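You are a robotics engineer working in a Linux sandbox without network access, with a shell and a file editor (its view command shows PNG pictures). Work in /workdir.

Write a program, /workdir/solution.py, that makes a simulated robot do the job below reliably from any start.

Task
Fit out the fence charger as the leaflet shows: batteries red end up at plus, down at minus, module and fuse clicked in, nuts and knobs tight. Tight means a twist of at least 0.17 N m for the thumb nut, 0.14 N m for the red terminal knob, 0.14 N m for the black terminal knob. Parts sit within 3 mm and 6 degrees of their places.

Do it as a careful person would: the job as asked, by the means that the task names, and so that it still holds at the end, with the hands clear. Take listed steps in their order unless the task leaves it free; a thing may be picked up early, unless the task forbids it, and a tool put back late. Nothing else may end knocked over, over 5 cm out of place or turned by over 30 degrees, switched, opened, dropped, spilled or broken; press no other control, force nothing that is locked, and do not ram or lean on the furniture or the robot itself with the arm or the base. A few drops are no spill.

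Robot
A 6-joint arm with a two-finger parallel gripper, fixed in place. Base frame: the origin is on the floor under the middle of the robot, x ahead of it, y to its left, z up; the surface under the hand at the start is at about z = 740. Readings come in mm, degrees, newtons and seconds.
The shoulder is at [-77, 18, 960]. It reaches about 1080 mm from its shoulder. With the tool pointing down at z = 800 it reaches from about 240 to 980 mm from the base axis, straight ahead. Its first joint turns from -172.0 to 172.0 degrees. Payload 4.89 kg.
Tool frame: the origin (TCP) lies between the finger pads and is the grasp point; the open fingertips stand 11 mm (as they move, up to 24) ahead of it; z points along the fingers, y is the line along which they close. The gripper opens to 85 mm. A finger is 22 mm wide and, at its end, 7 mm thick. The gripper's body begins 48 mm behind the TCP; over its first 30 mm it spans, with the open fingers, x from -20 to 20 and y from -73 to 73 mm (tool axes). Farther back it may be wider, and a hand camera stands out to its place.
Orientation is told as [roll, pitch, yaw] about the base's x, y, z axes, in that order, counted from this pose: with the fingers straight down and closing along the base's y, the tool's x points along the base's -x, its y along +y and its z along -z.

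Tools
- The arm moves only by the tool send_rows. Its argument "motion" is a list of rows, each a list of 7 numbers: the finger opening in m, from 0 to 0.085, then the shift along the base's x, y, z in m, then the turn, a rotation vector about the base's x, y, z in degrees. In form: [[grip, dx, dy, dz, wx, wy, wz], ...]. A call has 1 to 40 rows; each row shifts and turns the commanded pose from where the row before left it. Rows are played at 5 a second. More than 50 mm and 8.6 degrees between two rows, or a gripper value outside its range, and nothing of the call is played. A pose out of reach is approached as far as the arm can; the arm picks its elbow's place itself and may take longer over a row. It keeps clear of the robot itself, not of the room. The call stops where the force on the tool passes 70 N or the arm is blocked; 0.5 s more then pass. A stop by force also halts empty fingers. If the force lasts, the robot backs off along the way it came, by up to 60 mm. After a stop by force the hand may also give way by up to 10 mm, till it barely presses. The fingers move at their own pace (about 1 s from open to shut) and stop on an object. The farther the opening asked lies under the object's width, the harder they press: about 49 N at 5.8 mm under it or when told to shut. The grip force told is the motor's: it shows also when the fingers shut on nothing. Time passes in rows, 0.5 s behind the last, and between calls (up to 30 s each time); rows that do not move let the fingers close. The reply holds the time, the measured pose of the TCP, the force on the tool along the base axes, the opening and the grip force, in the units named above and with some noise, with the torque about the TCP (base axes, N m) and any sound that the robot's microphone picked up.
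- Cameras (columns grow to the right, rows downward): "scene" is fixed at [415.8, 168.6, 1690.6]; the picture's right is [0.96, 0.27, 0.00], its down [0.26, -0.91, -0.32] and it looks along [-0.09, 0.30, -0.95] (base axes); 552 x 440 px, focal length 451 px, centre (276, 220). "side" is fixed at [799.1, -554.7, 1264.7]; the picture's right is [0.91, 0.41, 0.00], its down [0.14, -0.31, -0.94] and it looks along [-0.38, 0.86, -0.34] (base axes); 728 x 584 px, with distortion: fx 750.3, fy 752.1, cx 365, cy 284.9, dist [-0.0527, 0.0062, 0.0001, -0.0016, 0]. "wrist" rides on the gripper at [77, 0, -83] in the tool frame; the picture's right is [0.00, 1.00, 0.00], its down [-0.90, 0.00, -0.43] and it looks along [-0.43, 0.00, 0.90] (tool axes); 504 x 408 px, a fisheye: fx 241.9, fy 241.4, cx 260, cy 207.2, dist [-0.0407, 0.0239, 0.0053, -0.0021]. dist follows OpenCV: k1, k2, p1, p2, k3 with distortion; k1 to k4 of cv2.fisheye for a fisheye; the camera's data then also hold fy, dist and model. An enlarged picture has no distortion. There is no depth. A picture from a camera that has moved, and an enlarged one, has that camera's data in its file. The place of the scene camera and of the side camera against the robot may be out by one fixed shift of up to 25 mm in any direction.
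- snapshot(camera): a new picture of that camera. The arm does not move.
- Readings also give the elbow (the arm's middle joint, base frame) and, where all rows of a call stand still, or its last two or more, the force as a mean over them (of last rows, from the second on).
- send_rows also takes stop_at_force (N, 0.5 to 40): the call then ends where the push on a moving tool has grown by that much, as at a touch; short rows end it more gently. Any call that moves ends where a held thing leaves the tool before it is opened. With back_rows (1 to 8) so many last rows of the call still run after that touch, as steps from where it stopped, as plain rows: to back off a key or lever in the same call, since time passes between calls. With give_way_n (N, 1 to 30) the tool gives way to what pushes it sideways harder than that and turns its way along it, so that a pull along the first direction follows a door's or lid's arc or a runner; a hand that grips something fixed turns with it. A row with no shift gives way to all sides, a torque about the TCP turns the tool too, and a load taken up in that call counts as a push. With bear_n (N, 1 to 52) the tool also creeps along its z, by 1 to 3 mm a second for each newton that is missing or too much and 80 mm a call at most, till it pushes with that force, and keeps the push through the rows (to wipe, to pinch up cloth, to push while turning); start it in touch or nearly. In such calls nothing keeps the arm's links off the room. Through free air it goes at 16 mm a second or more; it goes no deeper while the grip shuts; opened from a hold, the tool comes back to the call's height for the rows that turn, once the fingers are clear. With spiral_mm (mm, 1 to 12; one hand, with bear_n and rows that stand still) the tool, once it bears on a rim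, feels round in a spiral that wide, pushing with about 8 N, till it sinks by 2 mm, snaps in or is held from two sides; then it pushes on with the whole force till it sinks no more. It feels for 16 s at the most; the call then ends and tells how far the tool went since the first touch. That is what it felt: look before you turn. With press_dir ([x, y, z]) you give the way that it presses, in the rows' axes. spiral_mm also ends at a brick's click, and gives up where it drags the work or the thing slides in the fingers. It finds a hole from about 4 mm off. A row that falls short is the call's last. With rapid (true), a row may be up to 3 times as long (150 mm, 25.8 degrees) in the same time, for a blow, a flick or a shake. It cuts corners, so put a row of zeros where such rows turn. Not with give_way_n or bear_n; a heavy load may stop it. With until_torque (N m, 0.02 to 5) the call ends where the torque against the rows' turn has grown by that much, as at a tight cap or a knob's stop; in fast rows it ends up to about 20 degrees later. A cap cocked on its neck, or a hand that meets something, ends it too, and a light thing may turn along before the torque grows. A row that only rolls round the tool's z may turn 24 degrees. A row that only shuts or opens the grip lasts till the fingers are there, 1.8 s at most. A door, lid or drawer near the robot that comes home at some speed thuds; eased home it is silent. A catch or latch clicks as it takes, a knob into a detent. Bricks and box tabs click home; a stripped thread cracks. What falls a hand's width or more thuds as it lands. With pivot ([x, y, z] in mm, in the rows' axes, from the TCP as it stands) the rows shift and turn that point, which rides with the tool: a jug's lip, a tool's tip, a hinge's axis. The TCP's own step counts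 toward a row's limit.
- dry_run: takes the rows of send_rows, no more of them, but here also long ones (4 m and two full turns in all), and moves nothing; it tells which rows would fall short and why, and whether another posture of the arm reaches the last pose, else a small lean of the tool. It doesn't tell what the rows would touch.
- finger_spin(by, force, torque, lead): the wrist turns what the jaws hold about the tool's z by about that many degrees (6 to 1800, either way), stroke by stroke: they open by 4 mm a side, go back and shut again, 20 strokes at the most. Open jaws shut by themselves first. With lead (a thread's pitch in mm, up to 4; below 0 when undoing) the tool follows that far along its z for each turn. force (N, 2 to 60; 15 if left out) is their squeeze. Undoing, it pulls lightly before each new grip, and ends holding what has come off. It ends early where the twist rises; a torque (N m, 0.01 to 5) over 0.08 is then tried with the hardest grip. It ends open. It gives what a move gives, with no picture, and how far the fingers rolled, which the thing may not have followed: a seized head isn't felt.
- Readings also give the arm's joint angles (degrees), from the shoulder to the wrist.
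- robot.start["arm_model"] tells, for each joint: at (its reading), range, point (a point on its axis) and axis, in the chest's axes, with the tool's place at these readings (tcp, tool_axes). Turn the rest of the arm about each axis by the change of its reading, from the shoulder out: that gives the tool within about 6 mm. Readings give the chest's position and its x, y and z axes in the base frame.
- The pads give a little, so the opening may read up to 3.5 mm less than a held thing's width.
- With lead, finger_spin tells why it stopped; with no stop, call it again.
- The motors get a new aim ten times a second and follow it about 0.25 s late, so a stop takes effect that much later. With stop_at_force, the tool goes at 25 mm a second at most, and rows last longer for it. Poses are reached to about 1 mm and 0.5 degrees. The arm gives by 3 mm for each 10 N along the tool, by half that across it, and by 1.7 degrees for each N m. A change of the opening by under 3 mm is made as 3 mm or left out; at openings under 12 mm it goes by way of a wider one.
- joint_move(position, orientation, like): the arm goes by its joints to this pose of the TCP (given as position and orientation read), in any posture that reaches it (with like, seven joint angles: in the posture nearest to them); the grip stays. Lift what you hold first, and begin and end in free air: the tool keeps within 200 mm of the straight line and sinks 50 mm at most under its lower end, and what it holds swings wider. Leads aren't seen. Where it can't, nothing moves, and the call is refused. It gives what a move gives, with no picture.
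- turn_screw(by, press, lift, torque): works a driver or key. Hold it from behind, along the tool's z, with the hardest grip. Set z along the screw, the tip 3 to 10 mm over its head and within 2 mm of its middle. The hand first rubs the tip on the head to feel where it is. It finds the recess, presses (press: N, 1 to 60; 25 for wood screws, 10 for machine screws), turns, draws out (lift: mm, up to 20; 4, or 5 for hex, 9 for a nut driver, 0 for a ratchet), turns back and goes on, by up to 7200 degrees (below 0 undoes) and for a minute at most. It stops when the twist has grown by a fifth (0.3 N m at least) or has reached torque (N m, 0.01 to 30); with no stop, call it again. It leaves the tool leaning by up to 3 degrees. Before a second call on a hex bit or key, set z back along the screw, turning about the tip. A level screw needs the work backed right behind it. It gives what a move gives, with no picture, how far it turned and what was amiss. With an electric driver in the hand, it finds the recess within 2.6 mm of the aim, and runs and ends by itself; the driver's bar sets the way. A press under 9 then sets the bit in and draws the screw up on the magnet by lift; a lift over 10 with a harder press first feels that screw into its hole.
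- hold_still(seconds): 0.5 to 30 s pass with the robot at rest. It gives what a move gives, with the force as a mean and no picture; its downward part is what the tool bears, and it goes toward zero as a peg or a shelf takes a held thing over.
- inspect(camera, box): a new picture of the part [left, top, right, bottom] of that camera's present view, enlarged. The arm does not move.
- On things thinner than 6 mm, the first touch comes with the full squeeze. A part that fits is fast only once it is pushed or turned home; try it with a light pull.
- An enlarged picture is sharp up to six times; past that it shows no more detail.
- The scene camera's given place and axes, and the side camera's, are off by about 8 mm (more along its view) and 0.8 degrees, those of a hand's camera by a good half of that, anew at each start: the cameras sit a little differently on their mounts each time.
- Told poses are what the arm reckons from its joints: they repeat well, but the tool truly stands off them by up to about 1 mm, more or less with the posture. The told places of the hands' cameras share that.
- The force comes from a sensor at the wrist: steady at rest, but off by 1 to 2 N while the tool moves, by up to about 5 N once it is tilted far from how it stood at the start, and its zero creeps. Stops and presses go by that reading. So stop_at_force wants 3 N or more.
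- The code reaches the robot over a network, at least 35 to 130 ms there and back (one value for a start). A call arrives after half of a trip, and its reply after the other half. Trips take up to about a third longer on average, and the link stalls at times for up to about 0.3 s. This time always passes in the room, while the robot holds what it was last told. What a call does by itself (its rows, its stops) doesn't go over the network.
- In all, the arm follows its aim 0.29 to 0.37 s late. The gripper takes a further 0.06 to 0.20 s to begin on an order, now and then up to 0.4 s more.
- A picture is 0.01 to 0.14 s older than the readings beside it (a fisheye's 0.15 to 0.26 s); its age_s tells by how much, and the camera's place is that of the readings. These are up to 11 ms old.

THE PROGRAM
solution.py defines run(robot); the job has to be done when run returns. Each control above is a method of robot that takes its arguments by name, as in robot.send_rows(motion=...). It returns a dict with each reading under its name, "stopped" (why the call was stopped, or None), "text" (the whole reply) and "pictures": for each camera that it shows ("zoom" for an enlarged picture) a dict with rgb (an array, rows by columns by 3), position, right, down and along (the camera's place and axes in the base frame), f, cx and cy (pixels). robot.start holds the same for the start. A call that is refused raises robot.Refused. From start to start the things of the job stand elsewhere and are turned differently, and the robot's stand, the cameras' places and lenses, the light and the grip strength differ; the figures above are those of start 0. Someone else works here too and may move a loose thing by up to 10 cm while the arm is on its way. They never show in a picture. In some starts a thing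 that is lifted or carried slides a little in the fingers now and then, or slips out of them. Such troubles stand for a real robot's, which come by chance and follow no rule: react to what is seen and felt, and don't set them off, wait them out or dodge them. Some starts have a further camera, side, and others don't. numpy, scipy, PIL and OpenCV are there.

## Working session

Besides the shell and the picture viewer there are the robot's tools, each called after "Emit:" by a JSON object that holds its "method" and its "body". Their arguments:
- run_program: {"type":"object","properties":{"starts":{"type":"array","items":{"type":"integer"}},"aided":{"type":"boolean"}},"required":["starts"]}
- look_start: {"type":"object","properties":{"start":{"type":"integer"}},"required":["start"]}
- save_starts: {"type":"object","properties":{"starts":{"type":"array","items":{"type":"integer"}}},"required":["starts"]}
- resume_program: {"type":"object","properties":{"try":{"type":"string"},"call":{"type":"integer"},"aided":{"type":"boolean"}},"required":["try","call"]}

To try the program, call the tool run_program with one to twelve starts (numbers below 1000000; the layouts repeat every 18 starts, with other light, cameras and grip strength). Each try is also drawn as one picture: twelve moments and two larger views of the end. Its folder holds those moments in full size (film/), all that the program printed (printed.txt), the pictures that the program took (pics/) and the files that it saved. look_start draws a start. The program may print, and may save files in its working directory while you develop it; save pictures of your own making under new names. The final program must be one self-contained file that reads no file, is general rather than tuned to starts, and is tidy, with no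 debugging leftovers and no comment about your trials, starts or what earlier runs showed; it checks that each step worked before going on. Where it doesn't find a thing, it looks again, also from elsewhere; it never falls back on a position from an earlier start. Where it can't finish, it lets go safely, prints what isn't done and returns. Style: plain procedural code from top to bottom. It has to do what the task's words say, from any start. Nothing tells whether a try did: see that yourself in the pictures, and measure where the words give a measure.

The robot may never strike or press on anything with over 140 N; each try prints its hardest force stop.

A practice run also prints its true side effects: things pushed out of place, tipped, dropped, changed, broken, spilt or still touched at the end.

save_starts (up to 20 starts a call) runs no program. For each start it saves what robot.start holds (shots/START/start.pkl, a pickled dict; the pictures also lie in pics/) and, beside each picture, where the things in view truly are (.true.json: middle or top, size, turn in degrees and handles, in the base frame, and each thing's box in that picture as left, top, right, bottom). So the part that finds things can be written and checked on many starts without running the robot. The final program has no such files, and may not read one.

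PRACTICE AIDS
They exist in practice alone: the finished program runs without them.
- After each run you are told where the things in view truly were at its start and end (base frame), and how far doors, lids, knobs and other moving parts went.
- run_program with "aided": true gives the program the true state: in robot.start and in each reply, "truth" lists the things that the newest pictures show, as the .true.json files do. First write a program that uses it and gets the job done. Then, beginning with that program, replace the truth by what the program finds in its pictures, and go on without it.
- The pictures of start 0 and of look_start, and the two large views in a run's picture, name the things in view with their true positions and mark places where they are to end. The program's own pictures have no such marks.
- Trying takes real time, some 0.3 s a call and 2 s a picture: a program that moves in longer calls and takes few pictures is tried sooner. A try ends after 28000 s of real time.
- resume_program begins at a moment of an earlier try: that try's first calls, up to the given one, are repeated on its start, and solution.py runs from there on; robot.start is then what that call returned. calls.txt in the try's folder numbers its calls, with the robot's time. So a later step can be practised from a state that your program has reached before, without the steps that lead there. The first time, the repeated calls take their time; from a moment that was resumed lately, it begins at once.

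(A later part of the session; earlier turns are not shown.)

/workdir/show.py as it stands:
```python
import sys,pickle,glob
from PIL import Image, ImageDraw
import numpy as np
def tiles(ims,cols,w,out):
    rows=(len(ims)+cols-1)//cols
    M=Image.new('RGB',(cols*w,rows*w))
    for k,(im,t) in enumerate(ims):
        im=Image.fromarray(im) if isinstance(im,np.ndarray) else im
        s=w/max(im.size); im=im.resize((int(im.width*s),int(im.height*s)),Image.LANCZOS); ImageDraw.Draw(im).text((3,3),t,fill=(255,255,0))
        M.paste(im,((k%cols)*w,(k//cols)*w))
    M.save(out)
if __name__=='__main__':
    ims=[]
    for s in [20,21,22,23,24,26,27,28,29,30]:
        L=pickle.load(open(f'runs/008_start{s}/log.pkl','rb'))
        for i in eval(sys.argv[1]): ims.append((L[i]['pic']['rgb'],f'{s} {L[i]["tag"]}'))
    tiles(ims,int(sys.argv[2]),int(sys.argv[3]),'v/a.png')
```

```bash
cd /workdir; cat p2.py | head -560
```

```text
# ------------------------------------------------------------------ the hand, the arm and the room they need
# The spin is the angle of the arm's last joint; at 0 the camera is on the robot's side of the hand.

DOWN = turn(180 * Y)
GRIP_AHEAD = 18.3  # from the TCP to where the tool's axis crosses that of a gripped part
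HOVER = 55.
MOST_SPIN = 163.
PALM = block(42, 80, -100, -48)
HAND_BALLS = np.array(
    [(0, y, z, 25) for y in (-20, 0, 20) for z in (-70, -88)] + [(0, 0, z, 46) for z in range(-125, -280, -25)]
    + [(81, 0, -97, 24), (55, 0, -105, 18)] + [(-44, y, z, 20) for y in (-10, 10) for z in (-92, -112)], float)


def tip_of(gap):
    return 57 * np.sqrt(1 - ((gap / 2 - 6.2) / 57) ** 2) - 33


@functools.lru_cache
def finger_pieces(gap):
    """Points that fill the convex pieces of both fingers, in the tool's frame."""
    half, tip = gap / 2, tip_of(gap)
    ends = [((11, half, half + 7.5, tip), (11, half, half + 7.5, tip - 6), 2),
            ((11, half, half + 14, tip - 6), (11, half, half + 14, tip - 34), 6),
            ((13, half, half + 16, tip - 34), (21, half, half + 32, tip - 47), 3),
            ((21, half, half + 32, tip - 47), (22, 20, 73, -85), 6)]
    return [np.array([(x, side * y, z) for wide, inner, outer, z in np.linspace(near, far, count)
                      for x in np.linspace(-wide, wide, 5) for y in np.linspace(inner, outer, 3)])
            for side in (-1, 1) for near, far, count in ends]


def arm_frame(position, direction):
    """The wrist's middle, the normal of the arm's plane, and the tool's x at no spin."""
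    wrist = position - 242 * direction
    reach = (wrist - W['shoulder'])[:2]
    normal = towards(heading(reach) + 90 - np.degrees(np.arcsin(134 / max(norm(reach), 135))))
    across = np.cross(normal, direction)
    return wrist, normal, across / norm(across)


def oriented(position, x, z):
    pose = shift(position)
    pose[:3, :3] = np.c_[x / norm(x), np.cross(z, x) / norm(x), z]
    return pose


def stance(position, direction, spin):
    return oriented(position, turn(spin * direction)[:3, :3] @ arm_frame(position, direction)[2], direction)


def spin_of(tool):
    x, _, z, position = tool[:3].T
    across = arm_frame(position, z)[2]
    return np.degrees(np.arctan2(np.cross(across, x) @ z, across @ x))


def arm_at(tool):
    """Balls that fill the wrist and the forearm, and by how much the arm stays within reach and off its own stand."""
    wrist, normal, across = arm_frame(tool[:3, 3], tool[:3, 2])
    end = wrist + 100 * across - 127 * normal
    ahead = np.cross(normal, Z)
    out, up = (end - W['shoulder']) @ ahead, end[2] - W['shoulder'][2]
    span = np.hypot(out, up)
    rise = np.arctan2(up, out) + np.arccos(min(1., (425 ** 2 + span ** 2 - 392 ** 2) / (850 * span)))
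    elbow = W['shoulder'] + 425 * (np.cos(rise) * ahead + np.sin(rise) * Z)
    middles = np.vstack([np.linspace(wrist, wrist + 120 * across, 4), np.linspace(end + 127 * normal, end, 4),
                         np.linspace(end, elbow, 8)])
    margin = min(803 - span, out - 160 + .65 * min(up, 0), 425 * np.cos(rise) + 95)
    return np.c_[middles, np.full(len(middles), 50)], margin


def bound(pose, points, is_round=False):
    """A box, or a cylinder about z, round points given in that pose."""
    low, high = points.min(0), points.max(0)
    return inv(pose @ shift((low + high) / 2)), (high - low) / 2, is_round


def bounds_of(kind, pose):
    return [bound(pose, piece['points'], kind in ROUND or len(piece['points']) == 72) for piece in solids_of(kind)]


def obstacles(but=None):
    """What the hand must keep clear of. Beyond both ends of the kit anything may stand."""
    things = [('case', W['case'])] + fitted_parts() + [(t['kind'], t['pose']) for t in W['things'] if t is not but]
    bounds = [b for kind, pose in things for b in bounds_of(kind, pose)] + W['cells']
    bounds.append(bound(W['leaflet'] @ turn(-29 * X), block(428, 70, 0, 308, y=33)))
    bounds.append(bound(W['leaflet'], block(428, 100, 0, 170, y=150)))
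    for end, side in zip(W['ends'], (-1, 1)):
        bounds.append(bound(W['bench'], block(400, 800, 0, 232, x=end + side * 310)))
    bounds.append(bound(raised(W['bench'], W['table'] - W['bench'][2, 3]), block(4000, 4000, -500, 0)))
    return [np.array(column) for column in zip(*bounds)]


def distances(points, bounds):
    """From each bound to each point; below 0 inside."""
    inverses, halves, is_round = bounds
    q = abs(points @ inverses[:, :3, :3].transpose(0, 2, 1) + inverses[:, None, :3, 3])
    q[is_round, :, 0], q[is_round, :, 1] = np.hypot(q[is_round, :, 0], q[is_round, :, 1]), 0
    q -= halves[:, None]
    return norm(np.maximum(q, 0), axis=2) + np.minimum(q.max(2), 0)


def clearance(tool, gap, bounds, load=None, least_margin=0.):
    """The least distance of hand, arm and load from the bounds, up to 30."""
    arm, margin = arm_at(tool)
    if margin < least_margin:
        return -99.
    balls = np.vstack([np.c_[apply(tool, HAND_BALLS[:, :3]), HAND_BALLS[:, 3]], arm])
    points = apply(tool, np.vstack(finger_pieces(round(gap)) + ([] if load is None else [load])))
    middle = points.mean(0)
    near = distances(middle[None], bounds)[:, 0] < norm(points - middle, axis=1).max() + 30
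    return min((distances(balls[:, :3], bounds) - balls[:, 3]).min(),
               distances(points, [column[near] for column in bounds]).min(initial=30.))


def tightness(tool, width, opening, bounds):
    """The cost of going straight down to a pose, and of working the fingers there; endless if they do not fit."""
    if clearance(tool, width, bounds) < .7 or clearance(tool, opening, bounds) < .7:
        return np.inf
    room = min(clearance(raised(tool, height), opening, bounds) for height in (5, 18, 36, HOVER))
    return max(0., 12 / room - 2) if room > 1.2 else np.inf


def awkwardness(tool):
    """The cost of the hand's lean and spin, endless past their limits, and of earlier trouble in this pose."""
    back, inwards = -tool[:3, 2], W['shoulder'] - tool[:3, 3]
    lean, aside = np.degrees(np.arccos(np.clip(back[2], -1, 1))), abs(wrap(heading(back) - heading(inwards)))
    if lean > 73 or (lean > 32 and aside > 100):
        return np.inf
    spin = abs(spin_of(tool))
    if spin > MOST_SPIN:
        return np.inf
    troubles = sum((abs(tool - other) < [.2, .2, .2, 15]).all() for other in W['troubles'])
    return spin / 200 + lean / 45 * (aside / 60) ** 2 + 4 * troubles


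def cheapest(options, judge):
    """The option whose own cost and judged cost are least together, or None."""
    best = None
    for option in sorted(options, key=lambda option: option['cost']):
        if option['cost'] >= (best['cost'] if best else np.inf):
            break
        cost = option['cost'] + judge(option)
        if cost < (best['cost'] if best else np.inf):
            best = dict(option, cost=cost)
    return best


# ------------------------------------------------------------------ moving

STILL = np.zeros(6)


def note(reply):
    W['tool'] = shift(reply['position']) @ DOWN
    W['tool'][:3, :3] = Rotation.from_euler('xyz', reply['orientation'], degrees=True).as_matrix() @ DOWN[:3, :3]
    W['gap'], W['squeeze'] = reply['finger_gap'], reply['grip_force']
    W['force'] = np.array(reply.get('mean force', reply['wrist_force']))
    W['twist'] = reply['wrist_torque'][2]
    W['heard'] += str(reply.get('heard', ''))
    return reply


def send(steps, **options):
    """Plays twists as rows; gives the reason if they were stopped or fell short."""
    for first in range(0, len(steps), 40):
        rows = [[W['opening'] / 1000, *map(float, step[:3] / 1000), *map(float, step[3:])]
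                for step in steps[first:first + 40]]
        reply = note(W['robot'].send_rows(motion=rows, **options))
        stopped = reply['stopped'] or next((name for name in reply if name.startswith('out of reach')), None)
        if W['held'] and ('left the tool' in (stopped or '') or W['gap'] < W['held']['width'] - 4.5):
            kind, W['held'] = W['held']['kind'], None
            raise RuntimeError(f'the {kind} slipped out of the fingers')
        if stopped:
            return stopped
    return None


def jaws(opening, pause=0):
    W['opening'] = float(np.clip(opening, 0, 85))
    for _ in range(3):
        send([STILL] * (1 + pause))
        if abs(W['gap'] - W['opening']) < 2 or (W['gap'] > W['opening'] and W['squeeze'] > 10):
            break


def steps_along(poses):
    return [twist_between(a, b) for a, b in zip(poses, poses[1:])]


def line(a, b, stride=42.):
    """Poses one row apart from a to b, between which the last joint turns evenly."""
    first, last = (np.r_[pose[:3, 3], pose[:3, 2], spin_of(pose)] for pose in (a, b))
    count = max(1, norm(last[:3] - first[:3]) / stride, norm(twist_between(a, b)[3:]) / 8.2)
    while True:
        poses = [stance(s[:3], s[3:6] / norm(s[3:6]), s[6]) for s in np.linspace(first, last, int(np.ceil(count)) + 1)]
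        widest = max(norm(step[3:]) for step in steps_along(poses))
        if widest < 8.4:
            return poses
        count = np.ceil(count) * widest / 8.2


def move(goal, stride=42., pause=0, **options):
    return send(steps_along(line(W['tool'], goal, stride)) + [STILL] * pause, **options)


def settle(goal):
    """A short free move that ends exactly at the goal."""
    for _ in range(3):
        miss = twist_between(W['tool'], goal)
        if norm(miss[:3]) < .6 and norm(miss[3:]) < .3:
            break
        if move(goal, 20., pause=1):
            raise RuntimeError('the hand was held up')


def lower(depth, force=4., stride=1.5):
    """Goes straight down, but no farther than to a touch. True if there was one."""
    count = max(1, int(np.ceil(depth / stride)))
    return bool(send([np.r_[-depth / count * Z, 0, 0, 0]] * count + [STILL] * 2, stop_at_force=force))


def height_over(pose):
    return W['tool'][2, 3] - pose[2, 3]


def ease(zero):
    """Gives way to the force on the hand till the reading is back at its zero."""
    for _ in range(4):
        force, along = W['force'] - zero, W['tool'][:3, 2]
        if norm(force) < 2:
            break
        send([np.r_[.14 * (force + (force @ along) * along), 0, 0, 0], STILL, STILL])


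def load_points():
    """Points that fill the box round the held part, in the tool's frame; None with an empty hand."""
    if not W['held']:
        return None
    corners = np.vstack(corners_at([(W['held']['kind'], UPRIGHT)]))
    ticks = (np.linspace(low, high, int((high - low) / 12) + 2) for low, high in zip(corners.min(0), corners.max(0)))
    return apply(inv(W['held']['hold']), list(itertools.product(*ticks)))


def travel(goal, opening=None):
    """Goes to a pose by the shortest clear way, lifting the hand and taking it in or out as need be."""
    start, bounds, load = W['tool'], obstacles(), load_points()
    if opening is not None:
        W['opening'] = float(opening)
    gaps = {W['gap']} if W['held'] else {W['gap'], W['opening']}
    least_margin = min(0., arm_at(start)[1], arm_at(goal)[1]) - 2

    def room(pose):
        return min(clearance(pose, gap, bounds, load, least_margin) for gap in gaps)

    def via(pose, height, inwards):
        place = pose[:3, 3] + inwards * towards(heading(W['shoulder'] - pose[:3, 3]))
        return stance(np.r_[place[:2], max(place[2], W['table'] + height)], pose[:3, 2], spin_of(pose))

    wanted = min(22., room(start) - 1, room(goal) - 1)
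    ways = [[start, goal]] + [[start, via(start, height, inwards), via(goal, height, inwards), goal]
                              for height in (130, 170, 220, 290, 370) for inwards in (0, 70, 160, -60, -130)]
    best, best_room = None, min(wanted, 2.)
    for way in ways:
        poses = [start] + [pose for a, b in zip(way, way[1:]) if norm(twist_between(a, b)) > .01
                           for pose in line(a, b, 24. if W['held'] else 42.)[1:]]
        halves = [nudged(a, step / 2) for a, step in zip(poses, steps_along(poses))]
        least = wanted
        for pose in halves + poses:
            least = min(least, room(pose))
            if least < best_room:
                break
        else:
            best, best_room = poses, least
            if least >= wanted:
                break
    if best is None:
        raise RuntimeError('there is no clear way for the hand')
    if send(steps_along(best) + [STILL] * 2):
        reached = np.argmin([norm(twist_between(pose, W['tool'])) for pose in best])
        for pose in best[:reached + 1][::-1]:
            move(pose)
        raise RuntimeError('the hand was held up on its way')


def withdraw(height=HOVER):
    move(raised(W['tool'], height), 20., pause=2)


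# ------------------------------------------------------------------ looking

def hand_view(points, least_half=42.):
    """An enlarged picture from the hand camera that takes in these points."""
    lens = W['lens']
    c = apply(inv(W['tool'] @ W['camera'] @ W['mount']), points)
    off = np.maximum(norm(c[:, :2], axis=1), 1e-6)
    pixels = [lens['cx'], lens['cy']] + c[:, :2] * (lens['f'] * np.arctan2(off, c[:, 2]) / off)[:, None]
    half = np.clip(np.ptp(pixels, axis=0).max() / 2 + 10, least_half, max(least_half, 140))
    middle = np.clip((pixels.min(0) + pixels.max(0)) / 2, half, np.array(lens['rgb'].shape[1::-1]) - half)
    reply = W['robot'].inspect(camera='wrist', box=[int(edge) for edge in (*(middle - half), *(middle + half))])
    view = view_of(reply['pictures']['zoom'], True)
    view['hand'] = [apply(W['tool'], points) for points in finger_pieces(round(W['gap'])) + [PALM]]
    view['screens'] = [planes_of(points) for points in view['hand']]
    return view


def look_at(target, distance, swing=0., slant=13., half=110.):
    """A view of a point, slanted from the vertical and swung round from the robot's side, or as near as can be."""
    options = []
    changes = (0, 50, 110, 170), (0, 12, 25, -15, -30, -45), (0, 30, -30, 60, -60)
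    for farther, steeper, round_by in itertools.product(*changes):
        facing = turn((heading(target - W['shoulder']) - 11 + swing + round_by) * Z)
        eye = target + (facing @ turn(-(slant + steeper) * Y))[:3, 2] * (distance + farther)
        tool = facing @ turn((13 - slant - steeper) * Y) @ DOWN
        tool[:3, 3] = eye - apply(tool, W['camera'][:3, 3])
        if abs(spin_of(tool)) < MOST_SPIN:
            options.append(dict(tool=tool, cost=farther / 60 + max(steeper / 12, -steeper / 8) + abs(round_by) / 40))
    bounds, load = obstacles(), load_points()
    best = cheapest(options, lambda option: 0 if clearance(option['tool'], 85, bounds, load) > 20 else np.inf)
    if best is None:
        return None
    travel(best['tool'], None if W['held'] else 85)
    return hand_view(target[None], half)


def set_case(pose):
    """Keeps the case's pose, and a frame under it whose y points away from the robot."""
    W['case'] = pose
    away = np.sign(pose[:3, 1] @ (pose[:3, 3] - W['shoulder']))
    return raised(pose @ turn(90 * (1 - away) * Z), -CASE_HEIGHT)


def search_places():
    reach = np.mean([norm((W['tool'][:3, 3] - W['shoulder'])[:2]), 750])
    ahead = heading(W['tool'][:3, 3] - W['shoulder'])
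    return [np.r_[(W['shoulder'] + reach * towards(ahead + by))[:2], W['table']] for by in (0, -35, 35, -70, 70, -105)]


def find_case():
    """Finds the case, first roughly with the fixed camera, then with the hand camera."""
    middle, _, area = green_patch(view_of(W['robot'].snapshot(camera='scene')['pictures']['scene'], False))
    for place in [middle] * int(area > 12000) + search_places():
        for _ in range(2):
            view = look_at(place, 470, half=135)
            pose, support = case_in(view) if view else (None, 0.)
            if support > .5:
                W['bench'] = set_case(pose)
                W['leaflet'] = W['bench'] @ shift(70 * Y)
                return
            place, _, area = green_patch(view) if view else (None, 0., 0.)
            if area < 3000:
                break
    raise RuntimeError('the case is not to be seen')


def press_point(point, most_depth):
    """Touches a point from above with the shut fingertips; gives the force read just before."""
    bounds = obstacles()
    options = [dict(tool=stance(point + tip_of(0) * Z, -Z, spin), cost=abs(spin - spin_of(W['tool'])) / 200)
               for spin in range(-150, 151, 15)]
    best = cheapest(options, lambda option: tightness(raised(option['tool'], 4), 0, 0, bounds))
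    if best is None:
        raise RuntimeError('there is no room to press')
    travel(raised(best['tool'], 30), 0)
    settle(raised(best['tool'], 7))
    zero = W['force']
    lower(7 + most_depth, stride=1.)
    return zero


def calibrate():
    """Measures the case and the hand camera's seat from four sides and by a touch, and reads the signs."""
    for _ in range(3):
        sides = (340, 0, 0), (330, 95, 6), (330, -95, 6), (300, 0, 35)
        views = [look_at(W['case'][:3, 3], *side, half=130) for side in sides]
        views = [view for view in views if view]
        pose, support = reconcile(views), 0.
        for reach in (5., 3., 3.):
            pose, support = refine('case', pose, views, UPRIGHT_MOVES, reach, calibrate=True)
        signs = [sign for sign in (plus_bores(view, pose) for view in views) if sign]
        if support > .7 and signs and signs.count(signs[0]) == len(signs):
            W['table'] = pose[2, 3] - CASE_HEIGHT
            W['bench'] = set_case(pose)
            W['leaflet'] = W['bench'] @ shift(70 * Y)
            find_leaflet()
            press_point(apply(pose, [94, -3, 0]), 6)
            error = height_over(pose) - tip_of(0)
            withdraw()
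            print('calibrated', support, 'touch error', error)  # dbg
            if abs(error) < 5:
                W['table'] += error
                W['leaflet'] = raised(W['leaflet'], error)
                W['bench'] = set_case(refine('case', raised(pose, error), views, ON_TABLE, 3., calibrate=True)[0])
                W['plus'] = signs[0]
                return
        W['mount'] = np.eye(4)
        find_case()
    raise RuntimeError('the case could not be measured')


def find_leaflet():
    """Finds the leaflet's stand; till then it is taken to be right behind the case."""
    for swing, distance in ((0, 520), (-30, 560), (30, 560)):
        view = look_at(apply(W['bench'], 130 * Y), distance, swing, 30, 140)
        if view:
            poses = [W['bench'] @ shift(150 * Y) @ turn(yaw * Z) for yaw in np.arange(-35, 36, 2.5)]
            pose, score = best_match('leaflet', poses, view, 200, planes_at([('case', W['case'])]), 6.)
            print('leaflet', score)  # dbg
            if score > .55:
                W['leaflet'] = pose
                return


def over_case():
    """The bodies that may hide parts of the case."""
    held = W['held']
    return planes_at(fitted_parts() + ([(held['kind'], W['tool'] @ inv(held['hold']))] if held else []))


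def track_case(view):
    """Follows the case's small shifts; False if the view does not show it where it was."""
    level = raised(W['case'], W['table'] + CASE_HEIGHT - W['case'][2, 3])
    pose, support = refine('case', level, [view], UPRIGHT_MOVES * [[.1], [.1], [.1], [.03]], 3., over_case())
    print('  case', twist_between(W['case'], pose).round(2), round(support, 2))  # dbg
    if support > .6:
        W['case'] = pose
    return support > .6


def refind_case(first_swing=0):
    """Looks at the case from above and finds it anew if it has been moved; gives the view."""
    for swing in (first_swing, 80, -60):
        view = look_at(W['case'][:3, 3], 380, swing, half=130)
        if view is None:
            continue
        if not track_case(view):
            poses = [W['case'] @ turn(yaw * Z) for yaw in range(-45, 46, 3)]
            pose, score = best_match('case', poses, view, 130, over_case(), 6.)
            print('  case moved', twist_between(W['case'], pose).round(2), round(score, 2))  # dbg
            if score < .5:
                continue
            W['case'] = pose
            track_case(view)
        return view
    raise RuntimeError('the case is not to be seen')


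def place_of(thing):
    return middle_of(thing['kind'], thing['pose'])


def along_bench(thing):
    return apply(inv(W['bench']), place_of(thing))[0]


def among_the_kit(thing):
    return W['ends'][0] - 30 < along_bench(thing) < W['ends'][1] + 30


def on_case(thing):
    return place_of(thing)[2] > W['case'][2, 3]


def from_tray(thing):
    return min((norm(place_of(thing) - spot) for spot in W['tray']), default=np.inf)


def forget(things):
    W['things'] = [thing for thing in W['things'] if not any(thing is other for other in things)]


def take_in(view):
    """Brings the list of loose things, and that of the bare spots on the table, up to date from a view."""
    found, shown = things_in(view)
    plain = cv2.erode(np.uint8(shown), np.ones((31, 31), np.uint8), borderValue=0)

    def in_plain_sight(thing):
        return sample(plain, project(view, place_of(thing))[None, None])[0, 0] > 0

    things = [dict(thing, view=view) for thing in found]
    for old in W['things']:
        same = [new for new in things if new['kind'] == old['kind'] and norm(place_of(new) - place_of(old)) < 25]
        pose, score = best_match(old['kind'], [old['pose']], view, 4, planes_at([('case', W['case'])]))
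        if in_plain_sight(old) and any(new['score'] > score - .01 for new in same):
            continue
        things = [new for new in things if not any(new is other for other in same)]
        if score > LEAST_SCORE[old['kind']] + (-.08 if in_plain_sight(old) else .1):
            things.append(dict(old, pose=pose, score=score, view=view))
        elif not in_plain_sight(old):
            things.append(old)
    W['things'] = []
    for thing in sorted(things, key=lambda t: (list(PATCHES).index(t['kind']), -t['score'])):
        place = place_of(thing)
        if thing['kind'] == 'holder':
            spare = any(t['kind'] == 'holder' for t in W['things']) or from_tray(thing) < 90
        else:
            spare = any((planes @ np.r_[place, 1]).max() < 4 for t in W['things']
                        for planes in planes_at([(t['kind'], t['pose'])]))
        likely = among_the_kit(thing) or thing['score'] > LEAST_SCORE[thing['kind']]
        if likely and not spare and norm(place - W['case'][:3, 3]) < 700:
            W['things'].append(thing)
    for thing in W['things']:
        if thing['kind'] == 'battery' and not W['fitted'] and from_tray(thing) > 40:
            W['tray'].append(place_of(thing))
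            cell = shift(apply(thing['pose'], 30 * Z) * [1, 1, 0]) @ turn(heading(thing['pose'][:3, 0]) * Z)
            W['cells'].append(bound(raised(cell, W['table']), block(76, 96, 0, 6)))
    spots = apply(W['bench'], level_grid(-200 * Y, 320, 40).reshape(-1, 3))
    pixels = project(view, spots[:, None] + level_grid(np.zeros(3), 60, 10).reshape(-1, 3))
    bare = (sample(colour_map(view, 'wood'), pixels) > .5).mean(1) > .97
    for number in np.flatnonzero(in_frame(view, pixels).all(1)):
        W['bare'][number] = spots[number] if bare[number] else None


SURVEY = [(300, -60), (0, -90), (-300, -30), (150, 110), (-150, -280), (200, -300), (480, -200), (480, 100),
          (-450, -220), (-450, 130), (-150, 130)]


def survey(places, swing=0.):
    for x, y in places:
        view = look_at(apply(W['bench'], [x, y, 0]), 460, swing)
        if view:
            take_in(view)
    spread = [along_bench(t) for t in W['things'] if t['kind'] in ('battery', 'cover') and t['score'] > .7]
    W['ends'] = [min([W['ends'][0]] + spread), max([W['ends'][1]] + spread)]


def survey_case(kind, view):
    """Lists any part of this kind that has come to lie on the case or on its cover."""
    tops = [(W['case'], block(300, 124, 0, 10), fitted_parts())]
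    for name, pose in fitted_parts():
        if name == 'cover':
            tops.append((raised(pose, 26.5), block(172, 92, 0, 10), [p for p in fitted_parts() if p[0] != 'cover']))
    for pose, top, parts in tops:
        allowed = covered(view, [apply(pose, top)]) & ~covered(view, view['hand'] + corners_at(parts))
        for pixel in patches(view, kind, allowed):
            rest, score = identify(kind, view, pixel, pose[2, 3], planes_at(parts))
            known = any(t['kind'] == kind and norm(place_of(t) - middle_of(kind, rest)) < 20 for t in W['things'])
            if score > LEAST_SCORE[kind] - .1 and not known:
                W['things'].append(dict(kind=kind, pose=rest, score=score, view=view))


def examine(thing):
    """Measures a part from three sides, since it may lie on or lean against something. None if it is not there."""
    kind, place = thing['kind'], place_of(thing)
    views = [look_at(place, 230, *side, 50 + size_of(kind) / 2) for side in ((-80, 30), (80, 30), (0, 18))]
    views = [view for view in views if view]
    if len(views) < 2:
        return thing if thing['view'] and thing['score'] > LEAST_SCORE[kind] and among_the_kit(thing) else None
    apart = [(t['kind'], t['pose']) for t in W['things'] if t['kind'] == 'holder' or norm(place_of(t) - place) > 40]
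    pose, score = fit_freely(kind, thing['pose'], views, planes_at([('case', W['case'])] + fitted_parts() + apart))
    print('  examined', kind, middle_of(kind, pose).round(1), pose[2, :3].round(2), round(score, 2), 'was', place.round(1), thing['pose'][2, :3].round(2), round(thing['score'], 2))  # dbg
    place, lowest = middle_of(kind, pose), np.vstack(corners_at([(kind, pose)]))[:, 2].min()
    if among_the_kit(thing):
        real = score > LEAST_SCORE[kind] - (.08 if on_case(thing) else .14)
    else:  # out there, other things of like colour may stand
        real = score > LEAST_SCORE[kind] + .03 and lowest < W['table'] + 4
    if not real or any(norm(middle_of(*part) - place) < 12 for part in fitted_parts()):
        return None
    up = max(pose[:3, :3].T * np.sign(pose[2, :3, None]), key=lambda axis: axis[2])
```

```bash
cd /workdir; cat dbg.py pics.py pol.py; tail -45 runs/030_start506/calls.txt | cut -c1-170
```

```text
import pickle,json,glob,sys,numpy as np,cv2
from PIL import Image
import core
from core import *
from show import tiles
np.set_printoptions(suppress=True,precision=2,linewidth=200)
def load(run):
    d=glob.glob(f'runs/{run}')[0] if '_' in run else None
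    L=pickle.load(open(d+'/log.pkl','rb')); return d,L
def view(d,L,n):
    e=[e for e in L if e['n']==n and 'state' in e and e['name'] in('inspect','snapshot')][0]
    k=[x['n'] for x in L if x['name']=='inspect'].index(n); f=sorted(glob.glob(f'{d}/pics/*_zoom.png'),key=lambda f:int(f.split('/')[-1].split('_')[0]))[k]; j=json.load(open(f[:-4]+'.json'))
    j['rgb']=np.array(Image.open(f).convert('RGB')); W.clear(); W.update(e['state']); W.setdefault('astray',None); W.setdefault('cells',W.get('felt'))
    v=view_of(j,'zoom' in f); v['hand']=[apply(W['tool'],p) for p in finger_pieces(round(W['gap']))+[PALM]]; v['screens']=[planes_of(p) for p in v['hand']]
    v['truth']=e['reply'].get('truth'); v['im']=j['rgb'].copy(); v['by']=e['by']; return v
def draw(v,kind,pose,col=(0,255,255),others=()):
    _,u,_,_,seen=outline(kind,pose,v,others)
    for q in u[seen]: cv2.circle(v['im'],tuple(np.round(q*4).astype(int)),4,col,-1,shift=2)
def after(L,n): return [e for e in L if e['n']>=n and 'state' in e and (e['n']>n or e['name'] in('fit','end'))][0]['state']
def overlay(d,L,n):
    v=view(d,L,n); s=after(L,n); held=[(W['held']['kind'],W['tool']@inv(s['held']['hold'] if s['held'] else W['held']['hold']))] if W['held'] else []
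    o=planes_at(fitted_parts()+held)
    draw(v,'case',s['case'],others=o); draw(v,'leaflet',s['leaflet'],(255,0,0),planes_at([('case',s['case'])]))
    for k,p in held: draw(v,k,p,(255,255,0))
    for t in s['things']: draw(v,t['kind'],t['pose'],(255,0,255))
    return v['im'],f'{d[5:]} {n} {v["by"][-2]}'
if __name__=='__main__':
    ims=[]
    for a in sys.argv[2:]:
        r,ns=a.split(':'); d,L=load(r)
        ims+=[overlay(d,L,int(n)) for n in ns.split(',')]
    tiles(ims,min(4,len(ims)),int(sys.argv[1]),'v/a.png')
import glob,json,sys,numpy as np
from PIL import Image
from show import tiles
d='runs/'+sys.argv[1]; a,b=map(int,sys.argv[2:4]); cols=int(sys.argv[4]); w=int(sys.argv[5])
fs=sorted(glob.glob(d+'/pics/*_zoom.png'),key=lambda f:int(f.split('/')[-1].split('_')[0]))
calls=[l.split() for l in open(d+'/calls.txt') if 'inspect' in l]
ims=[(Image.open(f).convert('RGB'),f"{c[0]} {c[1]}s") for f,c in zip(fs,calls) if a<=float(c[1])<=b]
print(len(fs),len(calls),len(ims)); tiles(ims,cols,w,'v/a.png')
import glob,json,sys,numpy as np
from PIL import Image
from show import tiles
ims=[]
for d in sorted(glob.glob(f'runs/{sys.argv[1]}_*')):
    fs=sorted(glob.glob(d+'/pics/*_zoom.json'),key=lambda f:int(f.split('/')[-1].split('_')[0]))
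    pick=None
    for f in fs[8:]:
        j=json.load(open(f))
        if abs(j['position'][2]-1158)<12:
            im=Image.open(f[:-5]+'.png').convert('RGB'); w,h=im.size; im=im.crop((int(.24*w),int(.34*h),int(.76*w),int(.66*h)))
            a=np.array(im).astype(float)+6
            if ((a[...,2]/a[...,0]>1.45)&(a[...,2]/a[...,1]>1.15)).mean()>.004: pick=im
    ims.append((pick.resize((330,int(330*pick.size[1]/pick.size[0]))),d[-3:]) if pick else (Image.new('RGB',(330,200)),d[-3:]))
out=Image.new('RGB',(330*4,205*((len(ims)+3)//4)))
from PIL import ImageDraw
for i,(im,t) in enumerate(ims):
    out.paste(im,(330*(i%4),205*(i//4))); ImageDraw.Draw(out).text((330*(i%4)+3,205*(i//4)+2),t,fill=(255,255,0))
out.save('v/a.png')
412 867.1 s inspect
413 871.6 s send_rows
414 871.6 s inspect
415 873.9 s send_rows
416 874.0 s inspect
417 879.4 s send_rows
418 879.5 s inspect
419 884.6 s send_rows
420 884.7 s inspect
421 888.8 s send_rows
422 888.9 s inspect
423 893.1 s send_rows
424 893.2 s inspect
425 902.2 s send_rows
426 902.2 s inspect
427 906.7 s send_rows
428 906.8 s inspect
429 912.2 s send_rows
430 912.3 s inspect
431 918.1 s send_rows
432 918.1 s inspect
433 923.0 s send_rows
434 923.0 s inspect
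435 927.6 s send_rows
436 927.7 s inspect
437 932.4 s send_rows
438 932.5 s inspect
439 934.7 s send_rows
440 934.8 s inspect
441 940.3 s send_rows
442 940.4 s inspect
443 944.7 s send_rows
444 944.7 s inspect
445 950.3 s send_rows
446 950.4 s inspect
447 954.7 s send_rows
448 954.8 s inspect
449 965.8 s send_rows
450 965.9 s inspect
451 971.6 s send_rows
452 971.7 s inspect
453 977.3 s send_rows
454 977.4 s inspect
455 981.8 s send_rows
456 981.9 s inspect
```

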